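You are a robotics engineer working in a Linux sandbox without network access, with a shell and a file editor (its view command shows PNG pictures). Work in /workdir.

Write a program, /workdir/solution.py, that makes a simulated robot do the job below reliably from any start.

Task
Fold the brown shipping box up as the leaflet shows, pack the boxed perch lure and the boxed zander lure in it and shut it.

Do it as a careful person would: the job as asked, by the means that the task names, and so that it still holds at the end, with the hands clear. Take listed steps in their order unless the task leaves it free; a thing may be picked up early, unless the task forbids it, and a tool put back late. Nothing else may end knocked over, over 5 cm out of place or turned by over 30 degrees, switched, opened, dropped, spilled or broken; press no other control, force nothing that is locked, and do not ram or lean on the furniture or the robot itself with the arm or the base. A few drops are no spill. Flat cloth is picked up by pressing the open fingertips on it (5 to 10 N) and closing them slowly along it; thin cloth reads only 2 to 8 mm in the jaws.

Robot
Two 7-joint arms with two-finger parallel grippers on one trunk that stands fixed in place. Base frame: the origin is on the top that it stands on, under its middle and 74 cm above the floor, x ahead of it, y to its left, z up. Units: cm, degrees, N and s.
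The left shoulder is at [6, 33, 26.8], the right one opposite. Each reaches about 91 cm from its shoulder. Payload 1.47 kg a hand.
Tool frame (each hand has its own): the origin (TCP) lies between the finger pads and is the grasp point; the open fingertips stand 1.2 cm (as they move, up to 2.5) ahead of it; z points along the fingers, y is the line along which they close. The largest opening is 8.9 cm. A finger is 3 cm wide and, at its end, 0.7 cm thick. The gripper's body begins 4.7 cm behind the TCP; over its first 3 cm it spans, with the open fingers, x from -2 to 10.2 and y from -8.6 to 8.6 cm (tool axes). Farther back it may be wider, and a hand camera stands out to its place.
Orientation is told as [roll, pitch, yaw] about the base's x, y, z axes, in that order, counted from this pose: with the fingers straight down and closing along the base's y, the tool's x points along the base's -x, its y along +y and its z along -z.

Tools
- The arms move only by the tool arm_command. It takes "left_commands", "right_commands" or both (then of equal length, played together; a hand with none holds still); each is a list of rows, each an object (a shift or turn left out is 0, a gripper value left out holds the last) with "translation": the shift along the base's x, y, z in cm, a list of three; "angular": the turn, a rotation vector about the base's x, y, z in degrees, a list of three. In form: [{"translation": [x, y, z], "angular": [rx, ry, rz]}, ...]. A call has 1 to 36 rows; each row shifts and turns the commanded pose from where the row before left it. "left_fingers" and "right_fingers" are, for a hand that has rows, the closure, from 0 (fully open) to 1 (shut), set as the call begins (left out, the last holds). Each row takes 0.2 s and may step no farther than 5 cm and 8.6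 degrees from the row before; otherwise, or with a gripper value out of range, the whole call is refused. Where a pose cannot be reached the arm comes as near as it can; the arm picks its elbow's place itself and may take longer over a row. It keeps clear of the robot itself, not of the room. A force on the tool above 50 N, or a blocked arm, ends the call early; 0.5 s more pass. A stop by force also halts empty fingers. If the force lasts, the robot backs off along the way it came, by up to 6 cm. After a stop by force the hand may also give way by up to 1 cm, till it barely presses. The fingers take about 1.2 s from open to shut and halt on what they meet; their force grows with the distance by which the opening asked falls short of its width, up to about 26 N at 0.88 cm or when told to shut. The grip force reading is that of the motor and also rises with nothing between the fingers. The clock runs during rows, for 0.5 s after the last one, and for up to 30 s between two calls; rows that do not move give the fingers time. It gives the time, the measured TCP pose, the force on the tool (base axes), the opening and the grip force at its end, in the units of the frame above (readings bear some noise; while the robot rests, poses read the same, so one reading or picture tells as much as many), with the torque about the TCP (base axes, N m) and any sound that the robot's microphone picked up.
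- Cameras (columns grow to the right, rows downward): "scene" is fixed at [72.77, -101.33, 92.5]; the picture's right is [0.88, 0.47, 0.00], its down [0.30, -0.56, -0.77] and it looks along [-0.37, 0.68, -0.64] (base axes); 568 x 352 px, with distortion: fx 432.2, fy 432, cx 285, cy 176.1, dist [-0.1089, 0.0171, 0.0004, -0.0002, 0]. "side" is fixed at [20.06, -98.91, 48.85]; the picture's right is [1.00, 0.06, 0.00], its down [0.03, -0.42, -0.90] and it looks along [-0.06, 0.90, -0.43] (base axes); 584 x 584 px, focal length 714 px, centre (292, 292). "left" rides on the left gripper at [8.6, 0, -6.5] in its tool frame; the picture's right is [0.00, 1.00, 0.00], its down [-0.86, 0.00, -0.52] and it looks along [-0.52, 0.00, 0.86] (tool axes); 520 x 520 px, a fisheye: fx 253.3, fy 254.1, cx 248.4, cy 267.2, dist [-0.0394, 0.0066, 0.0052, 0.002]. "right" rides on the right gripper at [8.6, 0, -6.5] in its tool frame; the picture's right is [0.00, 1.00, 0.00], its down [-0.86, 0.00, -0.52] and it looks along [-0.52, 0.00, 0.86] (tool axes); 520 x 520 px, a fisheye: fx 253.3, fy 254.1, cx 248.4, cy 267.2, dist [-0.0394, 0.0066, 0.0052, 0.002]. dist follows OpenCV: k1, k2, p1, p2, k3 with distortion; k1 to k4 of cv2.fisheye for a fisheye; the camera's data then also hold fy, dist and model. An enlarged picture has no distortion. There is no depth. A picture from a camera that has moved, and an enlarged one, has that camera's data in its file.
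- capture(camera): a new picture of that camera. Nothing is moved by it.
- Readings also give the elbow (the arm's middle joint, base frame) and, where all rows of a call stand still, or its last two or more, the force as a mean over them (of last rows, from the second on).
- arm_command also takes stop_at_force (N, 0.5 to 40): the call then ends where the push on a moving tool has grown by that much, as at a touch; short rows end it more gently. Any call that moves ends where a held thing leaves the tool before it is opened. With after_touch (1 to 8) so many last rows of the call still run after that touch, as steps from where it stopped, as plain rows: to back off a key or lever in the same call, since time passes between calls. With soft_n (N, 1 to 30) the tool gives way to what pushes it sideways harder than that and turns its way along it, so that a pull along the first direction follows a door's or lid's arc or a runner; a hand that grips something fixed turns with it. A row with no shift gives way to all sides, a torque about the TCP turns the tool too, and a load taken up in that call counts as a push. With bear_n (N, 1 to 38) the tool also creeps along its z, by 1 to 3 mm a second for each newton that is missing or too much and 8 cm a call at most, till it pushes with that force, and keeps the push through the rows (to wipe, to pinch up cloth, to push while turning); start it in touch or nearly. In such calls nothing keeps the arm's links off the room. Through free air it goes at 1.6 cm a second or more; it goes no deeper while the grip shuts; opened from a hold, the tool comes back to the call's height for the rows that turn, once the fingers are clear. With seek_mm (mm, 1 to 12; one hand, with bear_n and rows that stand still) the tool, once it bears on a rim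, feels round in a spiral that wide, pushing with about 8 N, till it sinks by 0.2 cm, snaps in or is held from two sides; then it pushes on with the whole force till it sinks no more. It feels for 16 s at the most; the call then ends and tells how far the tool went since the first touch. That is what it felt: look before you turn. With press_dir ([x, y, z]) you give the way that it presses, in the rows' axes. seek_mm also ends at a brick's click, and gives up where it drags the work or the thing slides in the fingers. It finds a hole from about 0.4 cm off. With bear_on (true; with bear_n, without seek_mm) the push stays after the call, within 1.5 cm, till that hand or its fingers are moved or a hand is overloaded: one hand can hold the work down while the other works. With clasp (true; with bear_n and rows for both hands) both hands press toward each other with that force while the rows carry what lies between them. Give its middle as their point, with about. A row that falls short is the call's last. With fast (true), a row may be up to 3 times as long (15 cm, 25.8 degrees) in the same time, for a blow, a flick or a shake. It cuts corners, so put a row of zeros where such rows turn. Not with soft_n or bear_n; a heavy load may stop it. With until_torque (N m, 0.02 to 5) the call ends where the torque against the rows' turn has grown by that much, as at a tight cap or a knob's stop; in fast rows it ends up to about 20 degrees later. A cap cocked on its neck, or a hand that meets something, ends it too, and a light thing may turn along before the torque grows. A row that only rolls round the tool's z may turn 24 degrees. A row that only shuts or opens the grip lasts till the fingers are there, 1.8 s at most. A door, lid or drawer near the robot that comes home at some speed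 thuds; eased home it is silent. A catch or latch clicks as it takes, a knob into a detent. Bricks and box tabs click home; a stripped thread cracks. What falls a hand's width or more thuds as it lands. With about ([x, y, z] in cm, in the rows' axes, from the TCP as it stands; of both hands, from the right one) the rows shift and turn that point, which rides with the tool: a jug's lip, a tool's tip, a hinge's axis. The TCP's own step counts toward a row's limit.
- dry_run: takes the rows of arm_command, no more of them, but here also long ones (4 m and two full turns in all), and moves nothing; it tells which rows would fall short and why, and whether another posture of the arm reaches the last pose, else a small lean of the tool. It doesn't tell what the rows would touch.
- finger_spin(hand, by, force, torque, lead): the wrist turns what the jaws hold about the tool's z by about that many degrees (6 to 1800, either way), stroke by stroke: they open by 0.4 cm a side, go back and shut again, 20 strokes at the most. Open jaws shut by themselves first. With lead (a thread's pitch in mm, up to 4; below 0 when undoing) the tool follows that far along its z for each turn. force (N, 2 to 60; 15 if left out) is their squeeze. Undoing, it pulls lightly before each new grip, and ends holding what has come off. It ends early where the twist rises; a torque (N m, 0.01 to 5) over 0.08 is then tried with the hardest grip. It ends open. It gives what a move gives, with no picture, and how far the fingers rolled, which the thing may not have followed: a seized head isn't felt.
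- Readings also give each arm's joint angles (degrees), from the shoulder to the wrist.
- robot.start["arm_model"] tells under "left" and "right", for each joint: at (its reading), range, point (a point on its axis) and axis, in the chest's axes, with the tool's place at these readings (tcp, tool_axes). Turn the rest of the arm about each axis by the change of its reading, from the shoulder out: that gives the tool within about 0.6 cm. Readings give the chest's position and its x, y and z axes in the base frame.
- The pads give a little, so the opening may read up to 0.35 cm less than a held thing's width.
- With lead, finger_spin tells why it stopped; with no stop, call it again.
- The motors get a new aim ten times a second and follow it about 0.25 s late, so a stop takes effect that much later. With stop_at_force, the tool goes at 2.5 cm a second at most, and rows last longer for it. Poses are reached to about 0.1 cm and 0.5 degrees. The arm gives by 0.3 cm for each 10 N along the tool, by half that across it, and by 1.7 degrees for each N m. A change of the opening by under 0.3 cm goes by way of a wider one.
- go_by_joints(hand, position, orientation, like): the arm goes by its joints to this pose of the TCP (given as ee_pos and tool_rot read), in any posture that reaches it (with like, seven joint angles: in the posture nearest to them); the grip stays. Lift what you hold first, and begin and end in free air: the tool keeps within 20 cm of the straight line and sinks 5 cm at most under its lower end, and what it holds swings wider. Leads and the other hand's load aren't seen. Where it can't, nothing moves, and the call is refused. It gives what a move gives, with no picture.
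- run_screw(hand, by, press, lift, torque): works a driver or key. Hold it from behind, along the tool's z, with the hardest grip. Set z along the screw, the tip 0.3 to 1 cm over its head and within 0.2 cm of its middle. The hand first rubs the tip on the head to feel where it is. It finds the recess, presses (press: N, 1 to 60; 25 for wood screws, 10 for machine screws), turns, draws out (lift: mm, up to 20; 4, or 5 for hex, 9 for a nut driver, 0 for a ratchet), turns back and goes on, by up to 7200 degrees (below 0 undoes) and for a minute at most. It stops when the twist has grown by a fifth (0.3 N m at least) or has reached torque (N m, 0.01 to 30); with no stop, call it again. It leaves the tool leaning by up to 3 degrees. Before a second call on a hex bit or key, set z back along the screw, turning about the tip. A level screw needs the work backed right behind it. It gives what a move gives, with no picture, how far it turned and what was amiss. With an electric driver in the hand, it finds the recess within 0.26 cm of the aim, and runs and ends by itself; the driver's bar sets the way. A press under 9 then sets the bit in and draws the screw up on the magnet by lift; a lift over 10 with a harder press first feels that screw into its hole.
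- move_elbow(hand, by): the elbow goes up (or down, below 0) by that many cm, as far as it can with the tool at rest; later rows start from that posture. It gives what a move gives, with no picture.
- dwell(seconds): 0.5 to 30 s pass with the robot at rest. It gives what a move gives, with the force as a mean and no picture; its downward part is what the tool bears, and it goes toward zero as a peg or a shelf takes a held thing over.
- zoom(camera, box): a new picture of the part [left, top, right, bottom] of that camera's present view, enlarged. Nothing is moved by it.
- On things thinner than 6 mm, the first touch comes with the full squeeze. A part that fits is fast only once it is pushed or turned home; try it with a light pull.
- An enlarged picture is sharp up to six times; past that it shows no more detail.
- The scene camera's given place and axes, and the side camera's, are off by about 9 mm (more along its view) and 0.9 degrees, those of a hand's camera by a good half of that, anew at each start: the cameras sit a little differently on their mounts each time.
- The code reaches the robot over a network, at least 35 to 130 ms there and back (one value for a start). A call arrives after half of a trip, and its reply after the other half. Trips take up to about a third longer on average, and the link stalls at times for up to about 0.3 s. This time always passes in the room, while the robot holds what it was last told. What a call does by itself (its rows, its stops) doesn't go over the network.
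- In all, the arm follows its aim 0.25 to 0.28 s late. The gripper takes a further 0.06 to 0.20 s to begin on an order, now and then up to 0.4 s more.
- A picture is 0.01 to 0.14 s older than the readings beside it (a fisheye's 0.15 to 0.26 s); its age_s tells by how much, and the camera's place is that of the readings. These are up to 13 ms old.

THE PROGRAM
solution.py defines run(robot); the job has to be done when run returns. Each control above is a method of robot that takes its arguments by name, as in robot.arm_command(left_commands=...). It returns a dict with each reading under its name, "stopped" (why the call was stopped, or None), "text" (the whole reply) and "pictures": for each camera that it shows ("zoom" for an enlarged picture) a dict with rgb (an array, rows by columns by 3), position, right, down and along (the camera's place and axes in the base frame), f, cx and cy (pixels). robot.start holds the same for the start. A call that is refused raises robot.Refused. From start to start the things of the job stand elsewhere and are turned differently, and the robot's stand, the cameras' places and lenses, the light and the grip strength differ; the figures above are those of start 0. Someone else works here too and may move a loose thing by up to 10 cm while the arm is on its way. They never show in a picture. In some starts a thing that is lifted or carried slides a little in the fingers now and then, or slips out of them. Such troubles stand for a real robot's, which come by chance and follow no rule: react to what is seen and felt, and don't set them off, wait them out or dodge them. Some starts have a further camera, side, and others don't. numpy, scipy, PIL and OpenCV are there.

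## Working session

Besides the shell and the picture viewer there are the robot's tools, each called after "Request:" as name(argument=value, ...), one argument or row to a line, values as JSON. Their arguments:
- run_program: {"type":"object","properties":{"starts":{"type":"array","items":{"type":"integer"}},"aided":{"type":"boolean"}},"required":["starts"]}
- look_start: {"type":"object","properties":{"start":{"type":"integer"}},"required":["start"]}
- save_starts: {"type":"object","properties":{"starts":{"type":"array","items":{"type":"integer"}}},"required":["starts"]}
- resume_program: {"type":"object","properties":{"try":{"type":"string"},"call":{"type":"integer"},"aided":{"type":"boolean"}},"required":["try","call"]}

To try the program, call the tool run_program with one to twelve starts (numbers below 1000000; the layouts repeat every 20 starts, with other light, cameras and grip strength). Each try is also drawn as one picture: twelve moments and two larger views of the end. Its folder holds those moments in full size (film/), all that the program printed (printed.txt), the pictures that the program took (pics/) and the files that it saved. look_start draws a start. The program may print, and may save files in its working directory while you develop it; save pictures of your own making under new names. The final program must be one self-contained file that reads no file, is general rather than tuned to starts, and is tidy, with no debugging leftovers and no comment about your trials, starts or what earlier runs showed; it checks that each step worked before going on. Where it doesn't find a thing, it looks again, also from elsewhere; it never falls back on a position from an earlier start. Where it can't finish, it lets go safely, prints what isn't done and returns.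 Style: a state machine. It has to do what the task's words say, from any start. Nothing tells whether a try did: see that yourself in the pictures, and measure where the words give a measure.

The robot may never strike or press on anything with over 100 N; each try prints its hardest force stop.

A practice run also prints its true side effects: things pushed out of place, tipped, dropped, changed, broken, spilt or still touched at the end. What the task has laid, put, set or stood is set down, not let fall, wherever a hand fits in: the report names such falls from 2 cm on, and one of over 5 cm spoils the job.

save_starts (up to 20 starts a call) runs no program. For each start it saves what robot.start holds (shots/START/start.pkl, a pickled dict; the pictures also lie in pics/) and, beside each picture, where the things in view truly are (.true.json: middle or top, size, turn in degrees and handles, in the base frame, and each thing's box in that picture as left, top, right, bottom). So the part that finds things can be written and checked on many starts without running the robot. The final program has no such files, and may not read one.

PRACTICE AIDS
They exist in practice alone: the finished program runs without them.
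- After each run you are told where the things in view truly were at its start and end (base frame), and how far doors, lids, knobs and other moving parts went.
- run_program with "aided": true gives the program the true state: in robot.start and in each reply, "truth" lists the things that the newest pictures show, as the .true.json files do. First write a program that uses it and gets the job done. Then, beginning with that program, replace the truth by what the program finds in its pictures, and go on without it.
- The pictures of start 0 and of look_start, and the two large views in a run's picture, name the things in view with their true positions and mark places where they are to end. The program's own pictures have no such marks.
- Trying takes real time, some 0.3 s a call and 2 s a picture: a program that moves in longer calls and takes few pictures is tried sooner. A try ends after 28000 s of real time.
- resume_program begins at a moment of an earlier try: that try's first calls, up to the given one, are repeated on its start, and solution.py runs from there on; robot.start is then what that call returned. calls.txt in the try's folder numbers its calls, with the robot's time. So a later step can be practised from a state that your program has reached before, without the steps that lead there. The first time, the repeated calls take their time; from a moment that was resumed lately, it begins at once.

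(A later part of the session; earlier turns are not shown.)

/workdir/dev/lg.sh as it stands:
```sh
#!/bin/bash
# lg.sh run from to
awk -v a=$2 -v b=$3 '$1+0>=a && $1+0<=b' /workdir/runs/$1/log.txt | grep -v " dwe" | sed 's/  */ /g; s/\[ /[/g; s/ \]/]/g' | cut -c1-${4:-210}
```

View /workdir/tmp/a.png

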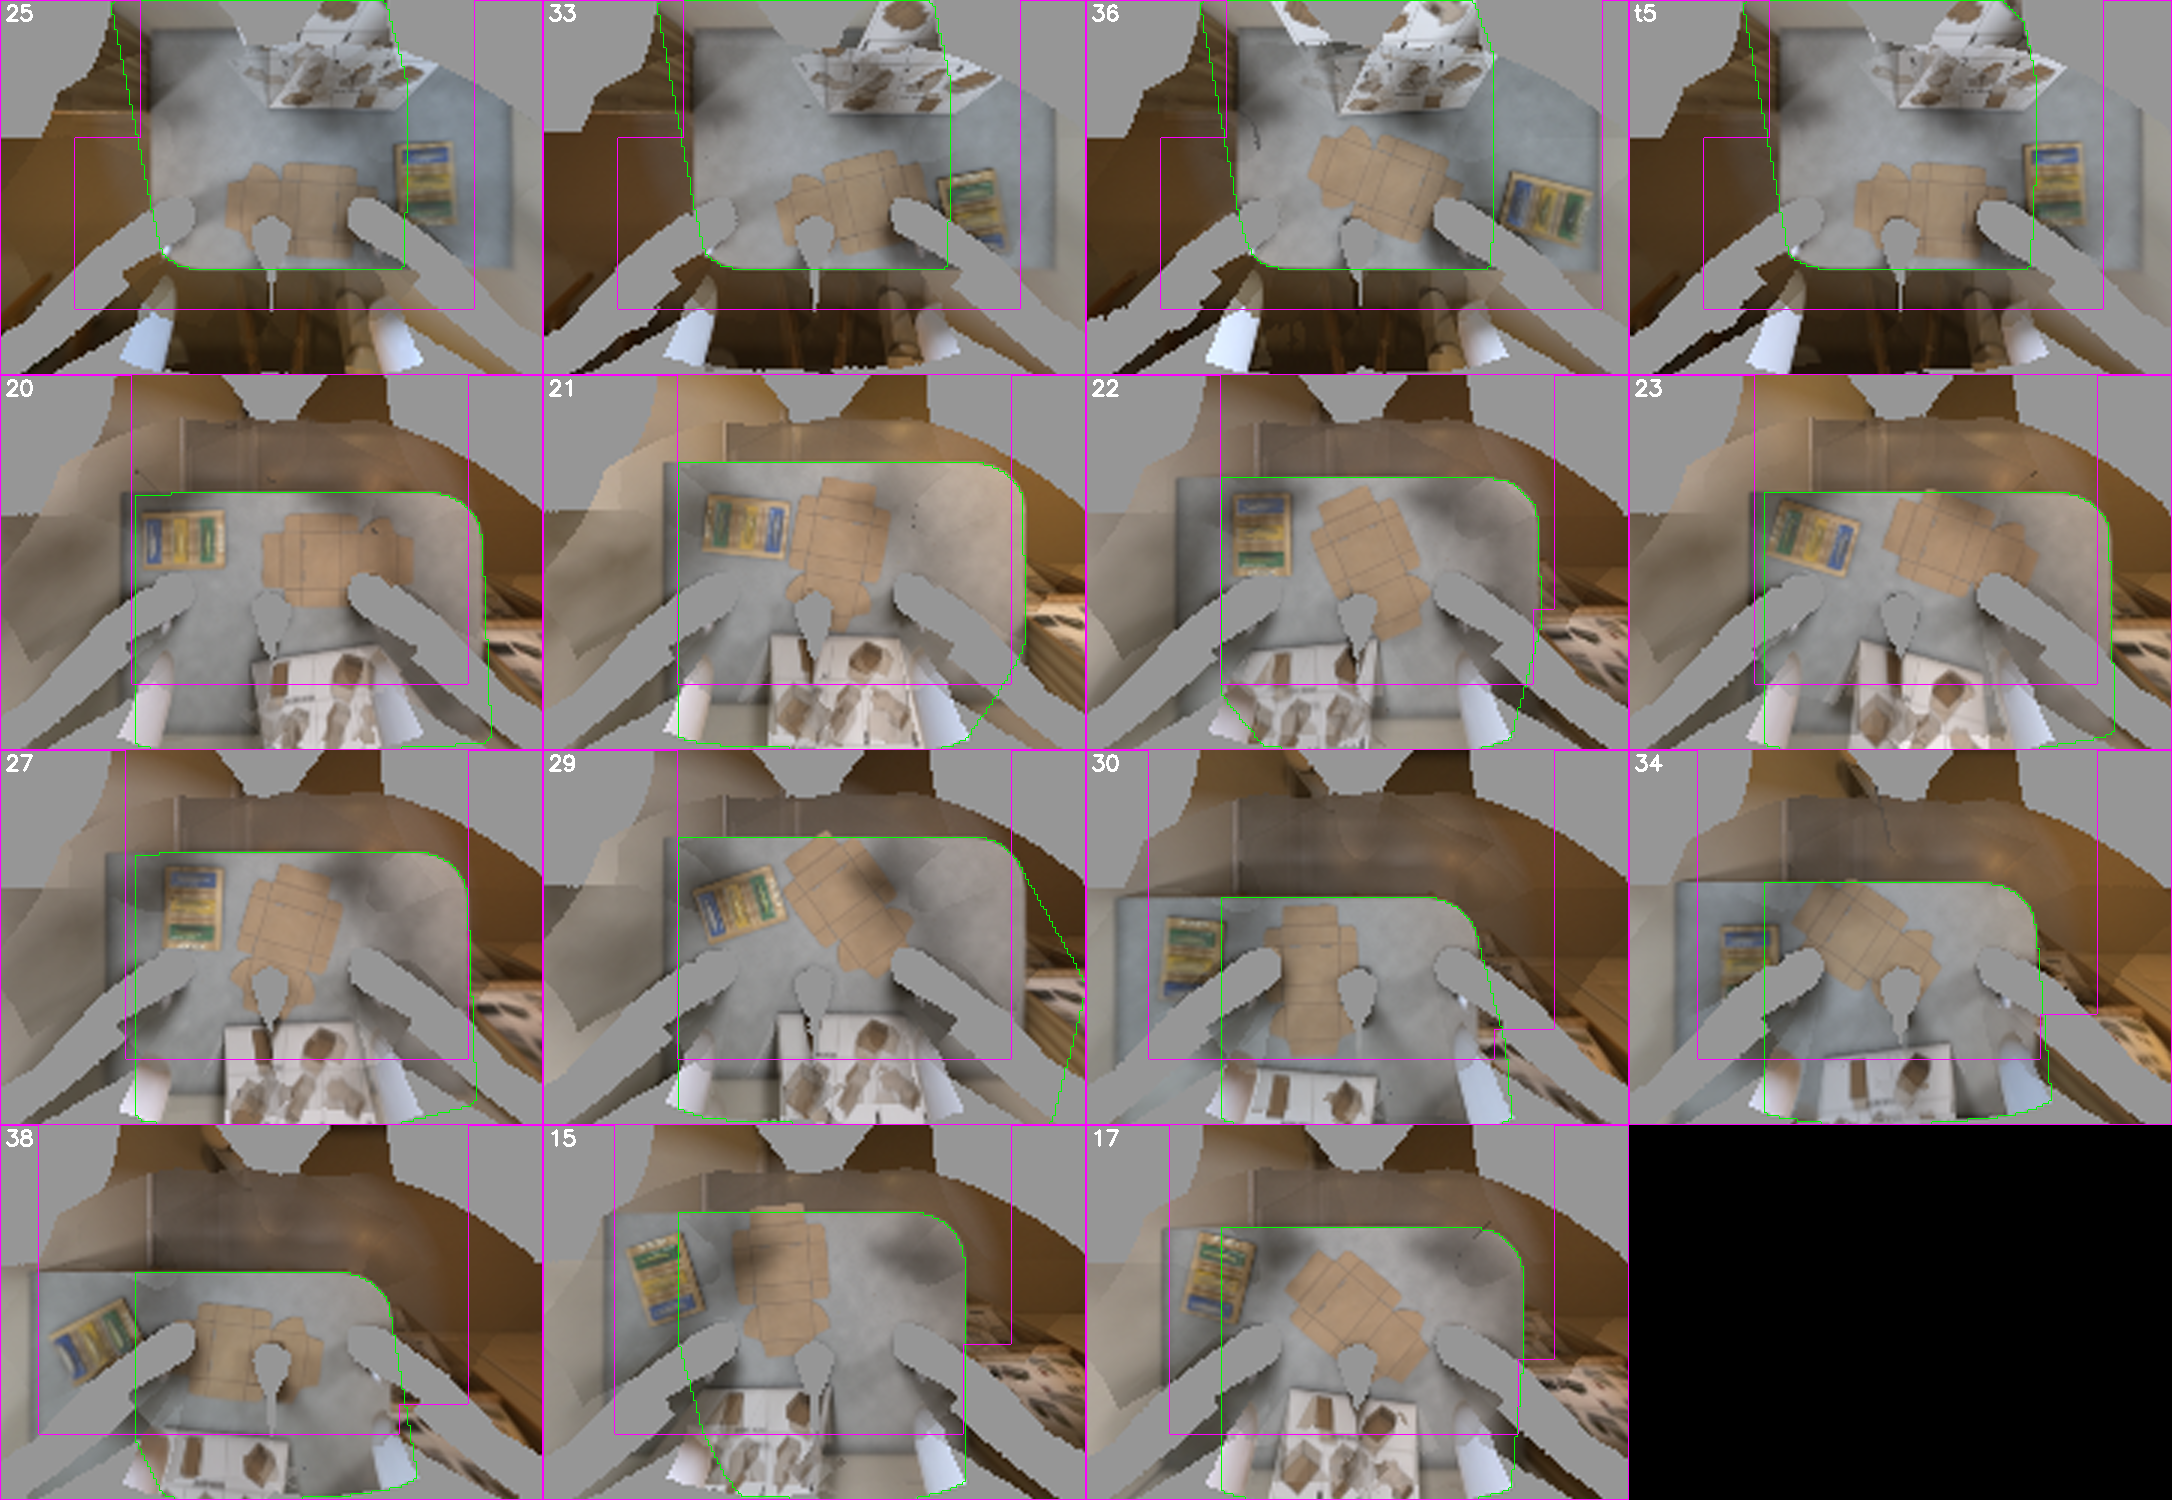

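```bash
cd /workdir; dev/lg.sh 058_start22 404 440 190; echo; dev/lg.sh 058_start21 21 28 330; dev/lg.sh 058_start21 268 273 250; grep -l DEV242 runs/058*/log.txt
```

```text
404 879 go_ r* tip[-60.6 -16.5 25.6] F[0.3 -0.9 0.1] o6.8 q[-14 -37 16 139 10 77 60] dq0 
405 882 go_ r* tip[-4.6 -0. 10.3] F[-0.5 0.8 -0.6] o6.8 q[77 22 1 112 8 29 -20] dq1 
409 883 look47 [37. -9.2 1.] bw=42 flap=80 fw=90 iw=96 lbe=87 lfe=90 ls=90 lw=92 rbe=87 rfe=90 rs=90 rw=91 wt=83 p[18.7, 31.3, 1.9]-89 z[27.3, 31.3, 1.9]-89
409 883 track perch moved [0.1 -0.1 -0.1] error [-0.1 -0. -0.2] -0.0 quality 0.93 83 
410 884 arm r* tip[-4.6 -0.1 10.4] F[0.7 -0.9 -0.8] o6.8 
411 888 arm stop_at_force=6 r* tip[-4.6 -0.1 1.4] F[-0. -0.4 -0.8] o6.8 
412 890 arm r* tip[-4.5 -0.1 1.1] F[0.1 -0.2 -0.1] o4.8 
413 892 arm r* tip[-4.5 -0. 7.1] F[0.1 0.4 -0.5] o4.8 
414 892 go_by_joints REFUSED it found no way there; nothing moved position=[38.4, 16.0, 28.2] orientation=[-27.4, 10.6, -168.6] like=[56.7, 3.9, -3.7, 113.1, 22.4, 39.0, 24.4]
414 892 Setback: the right hand cannot go there.
416 896 arm r* tip[-4.5 -0. 13.8] F[-0.3 -0.4 -0.6] o4.8 
419 897 look48 [37. -9.2 1.] bw=42 flap=80 fw=90 iw=96 lbe=87 lfe=90 ls=90 lw=92 rbe=87 rfe=90 rs=90 rw=91 wt=83 p[18.6, 31.2, 14.7]-89 z[27.3, 31.3, 1.9]-89
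419 897 track box moved [0.9 -0. -3.3] error [-0.2 0.4 -0.2] -0.0 quality 0.68 217 
420 901 go_ r* tip[-19.4 -3.7 9.] F[0.4 0.4 0.] o4.8 q[58 16 4 115 17 59 -127] dq5 
421 902 go_ l* tip[-2.6 -17.4 26.3] F[0.9 -0.3 -0.1] o8.8 q[-14 -36 16 138 10 77 61] dq0 
422 903 arm r* tip[-19.4 -3.7 9.] F[0.2 0.2 -1.] o4.8 
423 904 arm r* tip[-19.3 -3.6 7.6] F[0.3 -0. -1.1] o4.8 
424 906 arm stop_at_force=6 r* tip[-19.2 -3.6 4.1] F[0.2 -0.4 -0.4] o4.8 
425 913 arm stop_at_force=2 r* tip[-19.3 -3.6 0.1] F[-0.3 0. 0.1] o4.8 (touch)
426 914 arm r* tip[-19.3 -3.7 0.2] F[-0.4 -0.6 0.1] o5.6 
427 916 arm r* tip[-19.4 -4.7 3.1] F[0.7 -1.3 0.2] o5.6 
428 918 arm r* tip[-19.4 -3.8 14.1] F[0.2 -0.4 0.] o5.6 
431 919 look49 [37.9 -11.4 1.] bw=34 flap=80 fw=90 iw=96 lbe=87 lfe=90 ls=90 lw=92 rbe=87 rfe=90 rs=90 rw=91 wt=83 p[18.1, 12.1, 1.0]-1 z[27.3, 31.3, 1.9]-89
431 919 track perch moved [0. 0.2 -0.4] error [0. 0. 0.9] 0.3 quality 0.73 96 
431 919 PLAY pick_case pack the perch lure [] right .. at [18.1 12.1 -180.1] score 8.8 cpu 76
432 921 go_ r* tip[-0.1 0.1 9.7] F[0.1 0.1 -0.5] o5.6 q[73 8 2 126 0 46 -104] dq2 
433 923 arm r* tip[-0. 0. 10.] F[-0.5 0.2 -0.5] o6.8 
437 924 look50 [37.9 -11.4 1.] bw=34 flap=80 fw=90 iw=96 lbe=87 lfe=90 ls=90 lw=92 rbe=87 rfe=90 rs=90 rw=91 wt=83 p[18.1, 12.1, 1.0]-1 z[27.3, 31.3, 1.9]-89
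437 924 track perch moved [0.1 0. -179.9] error [0.1 0. 1.] 0.3 quality 0.53 93 
437 924 Setback: the perch has moved.
439 928 arm r* tip[-0. 0.1 14.8] F[-0.1 -0.4 -0.1] o6.8 

 21 39 arm r* tip[0.8 2.5 12.3] F[0.6 -0.3 0.7] o0.0 
 22 44 arm stop_at_force=6 r* tip[0.8 2.7 1.2] F[-0.4 0.5 0.] o0.0 
 23 46 arm stop_at_force=2 r* tip[0.8 2.6 0.3] F[-0.3 -0.2 1.] o0.0 (touch)
 24 48 arm bear_n=8 r* tip[0.9 2.6 0.3] F[-2.7 2.7 7.7] o0.0 
 25 52 arm bear_n=8 r* tip[-2.4 -6.4 0.3] F[-0.3 -0.9 1.3] o0.0 stops so far: 1, the hardest at 50 N stopped in row 18 (right hand): the force on the tool passed its limit at 50 N (the readings are from after the stop); the commanded pose is now the m 
 25 52 Setback: stopped in row 18 (right hand): the force on the tool passed its limit at 50 N (the readings are from after the stop); the commanded pose is now the measured one.
 27 56 arm r* tip[-2.4 -6.2 14.6] F[0.4 -1. 0.2] o0.0 
268 552 arm l tip[-0.9 2.8 0.6] F[-5. 4.8 31.6] o0.0 r* tip[1.6 -2.3 0.8] F[0.3 2. -0.1] o0.0 
269 559 arm l tip[-0.7 1.9 0.6] F[0.4 -5.7 33.2] o0.0 r* tip[1.5 -4.9 1.4] F[-2.8 16.9 1.7] o0.0 
270 562 arm l tip[-0.6 1.7 0.6] F[1.1 -7.7 32.] o0.0 r* tip[1.5 -6.1 1.4] F[-2.3 15.1 -0.1] o0.0 
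271 566 arm l tip[-0.6 1.7 0.6] F[-0.2 -7.4 31.9] o0.0 r* tip[1.6 -4.4 1.6] F[0.8 -0.7 -0.3] o0.0 
272 569 arm l tip[-0.6 1.8 0.6] F[0.9 -7.6 32.8] o0.0 r* tip[1.6 -7.3 9.5] F[0.1 -0.4 0.5] o0.0 
273 571 arm bear_n=5 l* tip[-1.2 3. 0.6] F[2.1 -3.1 8.5] o0.0 
runs/058_start30/log.txt
```

```bash
cd /workdir; dev/lg.sh 058_start30 520 543 200 | grep -v "go_\|track"; dev/lg.sh 058_start30 545 600 200 | grep "PLAY\|look\|measure"; dev/lg.sh 058_start30 612 640 200;  dev/lg.sh 058_start30 266 273 250
```

```text
521 1085 arm l* tip[9. 22. 11.9] F[0. -0.7 0.2] o2.6 
525 1086 look59 [20.6 -11.9 -19.] flap=78 fw=90 iw=95 lbe=86 lfe=90 ls=90 lw=93 rbe=85 rfe=90 rs=90 rw=93 wt=84 
526 1087 arm l* tip[8.8 22.1 11.9] F[0.2 1.2 0.4] o2.6 r* tip[-3.9 0.2 12.2] F[0.2 -0.3 0.4] o0.0 
527 1092 arm stop_at_force=6 r* tip[-3.6 -1.8 1.1] F[-0.5 -0.2 0.2] o0.0 DEV9 q[1 -35 76 164 46 48 -40] mutual19.6 
528 1094 arm stop_at_force=2 r* tip[-3.5 -1.9 0.6] F[-0.5 -0.4 -0.2] o0.0 (touch)
529 1096 arm bear_n=22 r* tip[-3.5 -1.8 0.5] F[-1.8 -7.7 21.8] o0.0 
531 1097 look60 [20.7 -11.8 -19.] flap=78 fw=90 iw=95 lbe=86 lfe=90 ls=90 lw=93 rbe=85 rfe=90 rs=90 rw=93 wt=84 
532 1102 arm stop_at_force=6 l* tip[8.8 18.5 1.5] F[-0.3 -0.5 -0.1] o2.6 r tip[-3.5 -1.8 0.5] F[-1.4 -6.5 20.8] o0.0 
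533 1105 arm l* tip[8.9 18.5 1.6] F[2.5 1.1 0.7] o0.3 r tip[-3.5 -1.7 0.5] F[0. -7.3 21.9] o0.0 
534 1110 arm l* tip[9.6 6.7 11.2] F[9.4 18.3 3.6] o0.3 r tip[-3.6 -2.3 0.5] F[-4.5 -22.2 22.7] o0.0 
536 1117 arm l* tip[8.8 12.4 9.9] F[-1.7 -2.8 -3.3] o0.3 r tip[-3.6 -1.3 0.5] F[-2.4 -2.4 22.6] o0.0 
537 1119 arm l* tip[8.7 12.5 9.8] F[0.8 -0.1 -0.5] o2.6 r tip[-3.6 -1.3 0.5] F[-3.8 -1. 23.1] o0.0 
538 1120 arm l* tip[8.8 8.6 21.2] F[-0.1 -0. 0.8] o2.6 r tip[-3.6 -1.3 0.5] F[-1.6 -1.8 22.4] o0.0 
539 1122 arm bear_n=5 r* tip[-3.6 -1.6 0.5] F[-1.5 0.6 6.] o0.0 
540 1123 arm r* tip[-4.1 0. 11.8] F[-0. 0.3 0.1] o0.0 
543 1124 look61 [19.9 -11.8 -21.] bw=21 flap=78 fw=90 iw=95 lbe=87 lfe=90 ls=90 lw=93 lid=8 rbe=85 rfe=90 rs=90 rw=88 wt=85 
543 1124 measure bw 25/21 lead 78
543 1124 Not done yet: raise the back wall.
543 1124 PLAY raise_back raise the back wall [2] left .. at [19.9 -11.9 338.9] score 5.0 cpu 101
549 1136 look62 [19.9 -11.8 -21.] bw=21 flap=78 fw=90 iw=95 lbe=87 lfe=90 ls=90 lw=93 lid=8 rbe=85 rfe=90 rs=90 rw=88 wt=85 
555 1147 look63 [19.9 -11.7 -21.] bw=21 flap=78 fw=90 iw=95 lbe=87 lfe=90 ls=90 lw=93 lid=8 rbe=85 rfe=90 rs=90 rw=88 wt=85 
567 1174 look64 [19.3 -11.7 -24.] bw=23 flap=78 fw=90 iw=95 lbe=87 lfe=90 ls=90 lw=93 rbe=85 rfe=90 rs=90 rw=87 wt=85 
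567 1174 measure bw 23/23 lead 109
567 1174 PLAY slide_box left .. at [19.3 -11.8 336.2] score 6.1 cpu 110
575 1194 look65 [19.3 -11.7 -24.] bw=23 flap=78 fw=90 iw=95 lbe=87 lfe=90 ls=90 lw=93 rbe=85 rfe=90 rs=90 rw=87 wt=85 
584 1210 look66 [24. -0.2 -8.] bw=23 flap=78 fw=90 iw=95 lbe=87 lfe=90 ls=90 lw=93 rbe=85 rfe=90 rs=90 rw=87 wt=85 
584 1210 PLAY raise_back raise the back wall [0] left .. at [23.9 -0. 351.7] score 6.4 cpu 111
591 1220 look67 [24. -0.2 -8.] bw=23 flap=78 fw=90 iw=95 lbe=87 lfe=90 ls=90 lw=93 rbe=85 rfe=90 rs=90 rw=87 wt=85 
597 1232 look68 [24.1 -0.1 -8.] bw=23 flap=78 fw=90 iw=95 lbe=87 lfe=90 ls=90 lw=93 rbe=85 rfe=90 rs=90 rw=87 wt=85 
612 1268 arm l* tip[-16.2 52.9 22.1] F[-1.1 0.1 -0.8] o8.9 r* tip[16.7 -30.9 34.2] F[-0.5 -0.6 -0.7] o8.9 
615 1269 look70 [24.1 -0.1 -9.] bw=41 flap=78 fw=90 iw=95 lbe=87 lfe=90 ls=90 lw=93 rbe=86 rfe=90 rs=90 rw=90 wt=85 p[17.6, 53.5, 1.9]84 z[9.0, 54.3, 1.9]84
615 1269 track perch moved [0.1 -0.2 -0.2] error [-0.1 0.1 0.7] -0.0 quality 0.80 73 
615 1269 PLAY pick_case pack the perch lure [] left !. at [17.5 53.6 84.7] score 5.1 cpu 114
616 1272 arm l* tip[0.8 2.1 20.6] F[-0.3 0.8 -1.] o6.8 
617 1274 go_ l* tip[10.9 -17.5 44.7] F[0.6 0.1 0.2] o6.8 q[-83 -53 49 138 -43 46 95] dq10 
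618 1275 go_ l* tip[-18.7 -52.2 26.] F[-0.6 -0.3 -0.7] o6.8 q[-90 -68 87 123 -79 6 102] dq0 
619 1277 go_ l* tip[9.4 -26.7 14.2] F[0.1 -0.4 -0.2] o6.8 q[-124 -59 78 136 -103 -30 120] dq1 
620 1278 go_ l* tip[-0. -0. 10.] F[-0.8 -1. -0.2] o6.8 q[-156 -49 68 149 -129 -65 140] dq1 
624 1279 look71 [24.1 -0.1 -9.] bw=41 flap=78 fw=90 iw=95 lbe=87 lfe=90 ls=90 lw=93 rbe=86 rfe=90 rs=90 rw=90 wt=85 p[17.6, 53.5, 1.9]84 z[9.0, 54.3, 1.9]84
624 1279 track perch moved [-0. -0.1 -0.] error [-0.1 0. 0.7] -0.0 quality 0.78 71 
625 1280 arm l* tip[-0. -0. 10.] F[-0.2 -0. 0.] o6.8 
626 1285 arm stop_at_force=6 l* tip[-0. 0.1 1.] F[-0.2 0.6 -0.1] o6.8 
627 1287 arm l* tip[-0. 0.1 0.6] F[0.5 -0.1 0.7] o4.8 
628 1288 arm l* tip[-0.1 0.1 6.6] F[0.8 -0.8 -0.2] o4.8 
628 1288 PLAY put_case pack the perch lure [1] left !. at [24.1 -0. 351.5] score 5.4 cpu 114
629 1291 go_ l* tip[16.4 32.7 10.3] F[0.2 1. 0.1] o4.8 q[-115 -38 99 120 -132 -55 65] dq3 
630 1293 go_ l* tip[-0.1 -2.3 9.6] F[-0.8 -0.1 -0.2] o4.8 q[-74 -33 121 110 -146 -57 24] dq6 
634 1294 look72 [21.1 -2.6 -4.] bw=42 flap=78 fw=90 iw=95 lbe=87 lfe=90 ls=90 lw=93 rbe=86 rfe=90 rs=90 rw=93 wt=85 p[23.9, -2.2, 10.0]172 z[9.0, 54.3, 1.9]84
634 1294 track box moved [-2.6 -2.6 5.5] error [0.4 0. 1.] -0.0 quality 0.74 227 BIG
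634 1294 Setback: the box has moved.
636 1298 arm l* tip[-0.1 -2.1 14.7] F[0.7 -0.3 -0.5] o4.8 
639 1299 look73 [21.1 -2.6 -4.] bw=42 flap=78 fw=90 iw=95 lbe=87 lfe=90 ls=90 lw=93 rbe=86 rfe=90 rs=90 rw=93 wt=85 p[23.9, -2.2, 15.1]172 z[9.0, 54.3, 1.9]84
639 1299 track box moved [-0.5 0.1 -0.9] error [-0.1 0.1 0.1] -0.0 quality 0.76 266 
639 1299 PLAY put_case pack the perch lure [1] left !. at [21. -2.5 356.1] score 5.8 cpu 117
640 1301 go_ l* tip[0.1 -2.3 9.6] F[0.3 0.5 -0.9] o4.8 q[-64 -42 111 109 -136 -63 24] dq3 
266 536 look32 [24. 3.1 52.] lbe=87 lfe=86 ls=88 rbe=-22 rfe=87 rs=87 
266 536 track box moved [0.1 0. 0.2] error [-0.1 0.1 0.3] -0.0 quality 0.97 259 
267 537 arm l* tip[9.4 -0. 12.2] F[-0.7 -0.9 0.8] o3.6 
268 542 arm stop_at_force=6 l* tip[9.4 0.1 3.1] F[0.7 0.1 -0.3] o3.6 
269 544 arm l* tip[9.4 0.1 3.1] F[-0. -1.4 0.6] o0.2 
270 547 arm l* tip[4.7 -8.3 3.2] F[0.5 -0.4 -0.1] o0.2 
271 549 arm l* tip[4.7 -8.3 3.3] F[0.7 -0.3 -0.1] o3.6 
272 551 arm l* tip[4.7 -8.4 14.1] F[-0.3 0.5 -0.2] o3.6 DEV242 q[-62 15 113 134 -18 54 144] mutual23.2 
```

```bash
cd /workdir; ls; ls dev dev/src; wc -l dev/src/*; cat dev/build.sh; cat dev/ed.py
```

```text
__pycache__
dev
pics
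runs
shots
solution.py
start0
tmp
dev:
build.sh
dry.py
e1.py
e10.py
e11.py
e12.py
e13.py
e14.py
e15.py
e16.py
e17.py
e18.py
e19.py
e2.py
e20.py
e21.py
e22.py
e23.py
e24.py
e25.py
e26.py
e3.py
e4.py
e5.py
e6.py
e7.py
e8.py
e9.py
ed.py
f1.py
f2.py
f3.py
f4.py
f5.py
f6.py
fake.py
hook.py
ik.py
k1.py
kin.py
lay.py
lg.sh
lib.py
looks.py
mk.sh
mkonly.sh
offline.py
p1.py
p10.py
p11.py
p12.py
p13.py
p14.py
p15.py
p2.py
p3.py
p4.py
p5.py
p6.py
p7.py
p8.py
p9.py
q1.py
q2.py
r1.py
r2.py
r3.py
r4.py
rebuild.py
s1.py
sim.py
src
survey.py
t1.py
t2.py
t3.py
t_.py
v1.py
v10.py
v11.py
v2.py
v3.py
v4.py
v5.py
v6.py
v7.py
v8.py
v9.py
vis0.py
w1.py
w2.py
w3.py
w4.py
w5.py
w6.py
w7.py
w8.py
w9.py
x1.py
x2.py
x3.py
x4.py
x5.py
xh.py

dev/src:
a_geometry.py
b_arm.py
c_room.py
d_things.py
e_sight.py
f_survey.py
g_recipes.py
h_planner.py
i_job.py
   140 dev/src/a_geometry.py
   247 dev/src/b_arm.py
    87 dev/src/c_room.py
   116 dev/src/d_things.py
   318 dev/src/e_sight.py
    54 dev/src/f_survey.py
   349 dev/src/g_recipes.py
   305 dev/src/h_planner.py
   394 dev/src/i_job.py
  2010 total
#!/bin/bash
cd /workdir; python3 - "$@" <<'P'
import sys,glob
open('solution.py','w').write('\n\n'.join(open(f).read().strip('\n')+'\n' for f in sorted(glob.glob('dev/src/*.py'))+sys.argv[1:]))
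P
python3 -m py_compile solution.py && wc -l solution.py
def sub(p,*pairs):
    p='/workdir/dev/src/'+p; s=open(p).read()
    for a,b in pairs:
        assert s.count(a)==1,(p,a,s.count(a)); s=s.replace(a,b)
    open(p,'w').write(s)
def between(p,start,end,new):
    p='/workdir/dev/src/'+p; s=open(p).read(); i=s.index(start); j=s.index(end,i) if end else len(s)
    open(p,'w').write(s[:i]+new+s[j:])
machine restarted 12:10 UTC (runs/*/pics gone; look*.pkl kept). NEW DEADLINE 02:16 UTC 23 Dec
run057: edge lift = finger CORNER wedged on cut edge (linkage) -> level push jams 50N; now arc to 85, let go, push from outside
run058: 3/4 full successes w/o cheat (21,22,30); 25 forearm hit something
```

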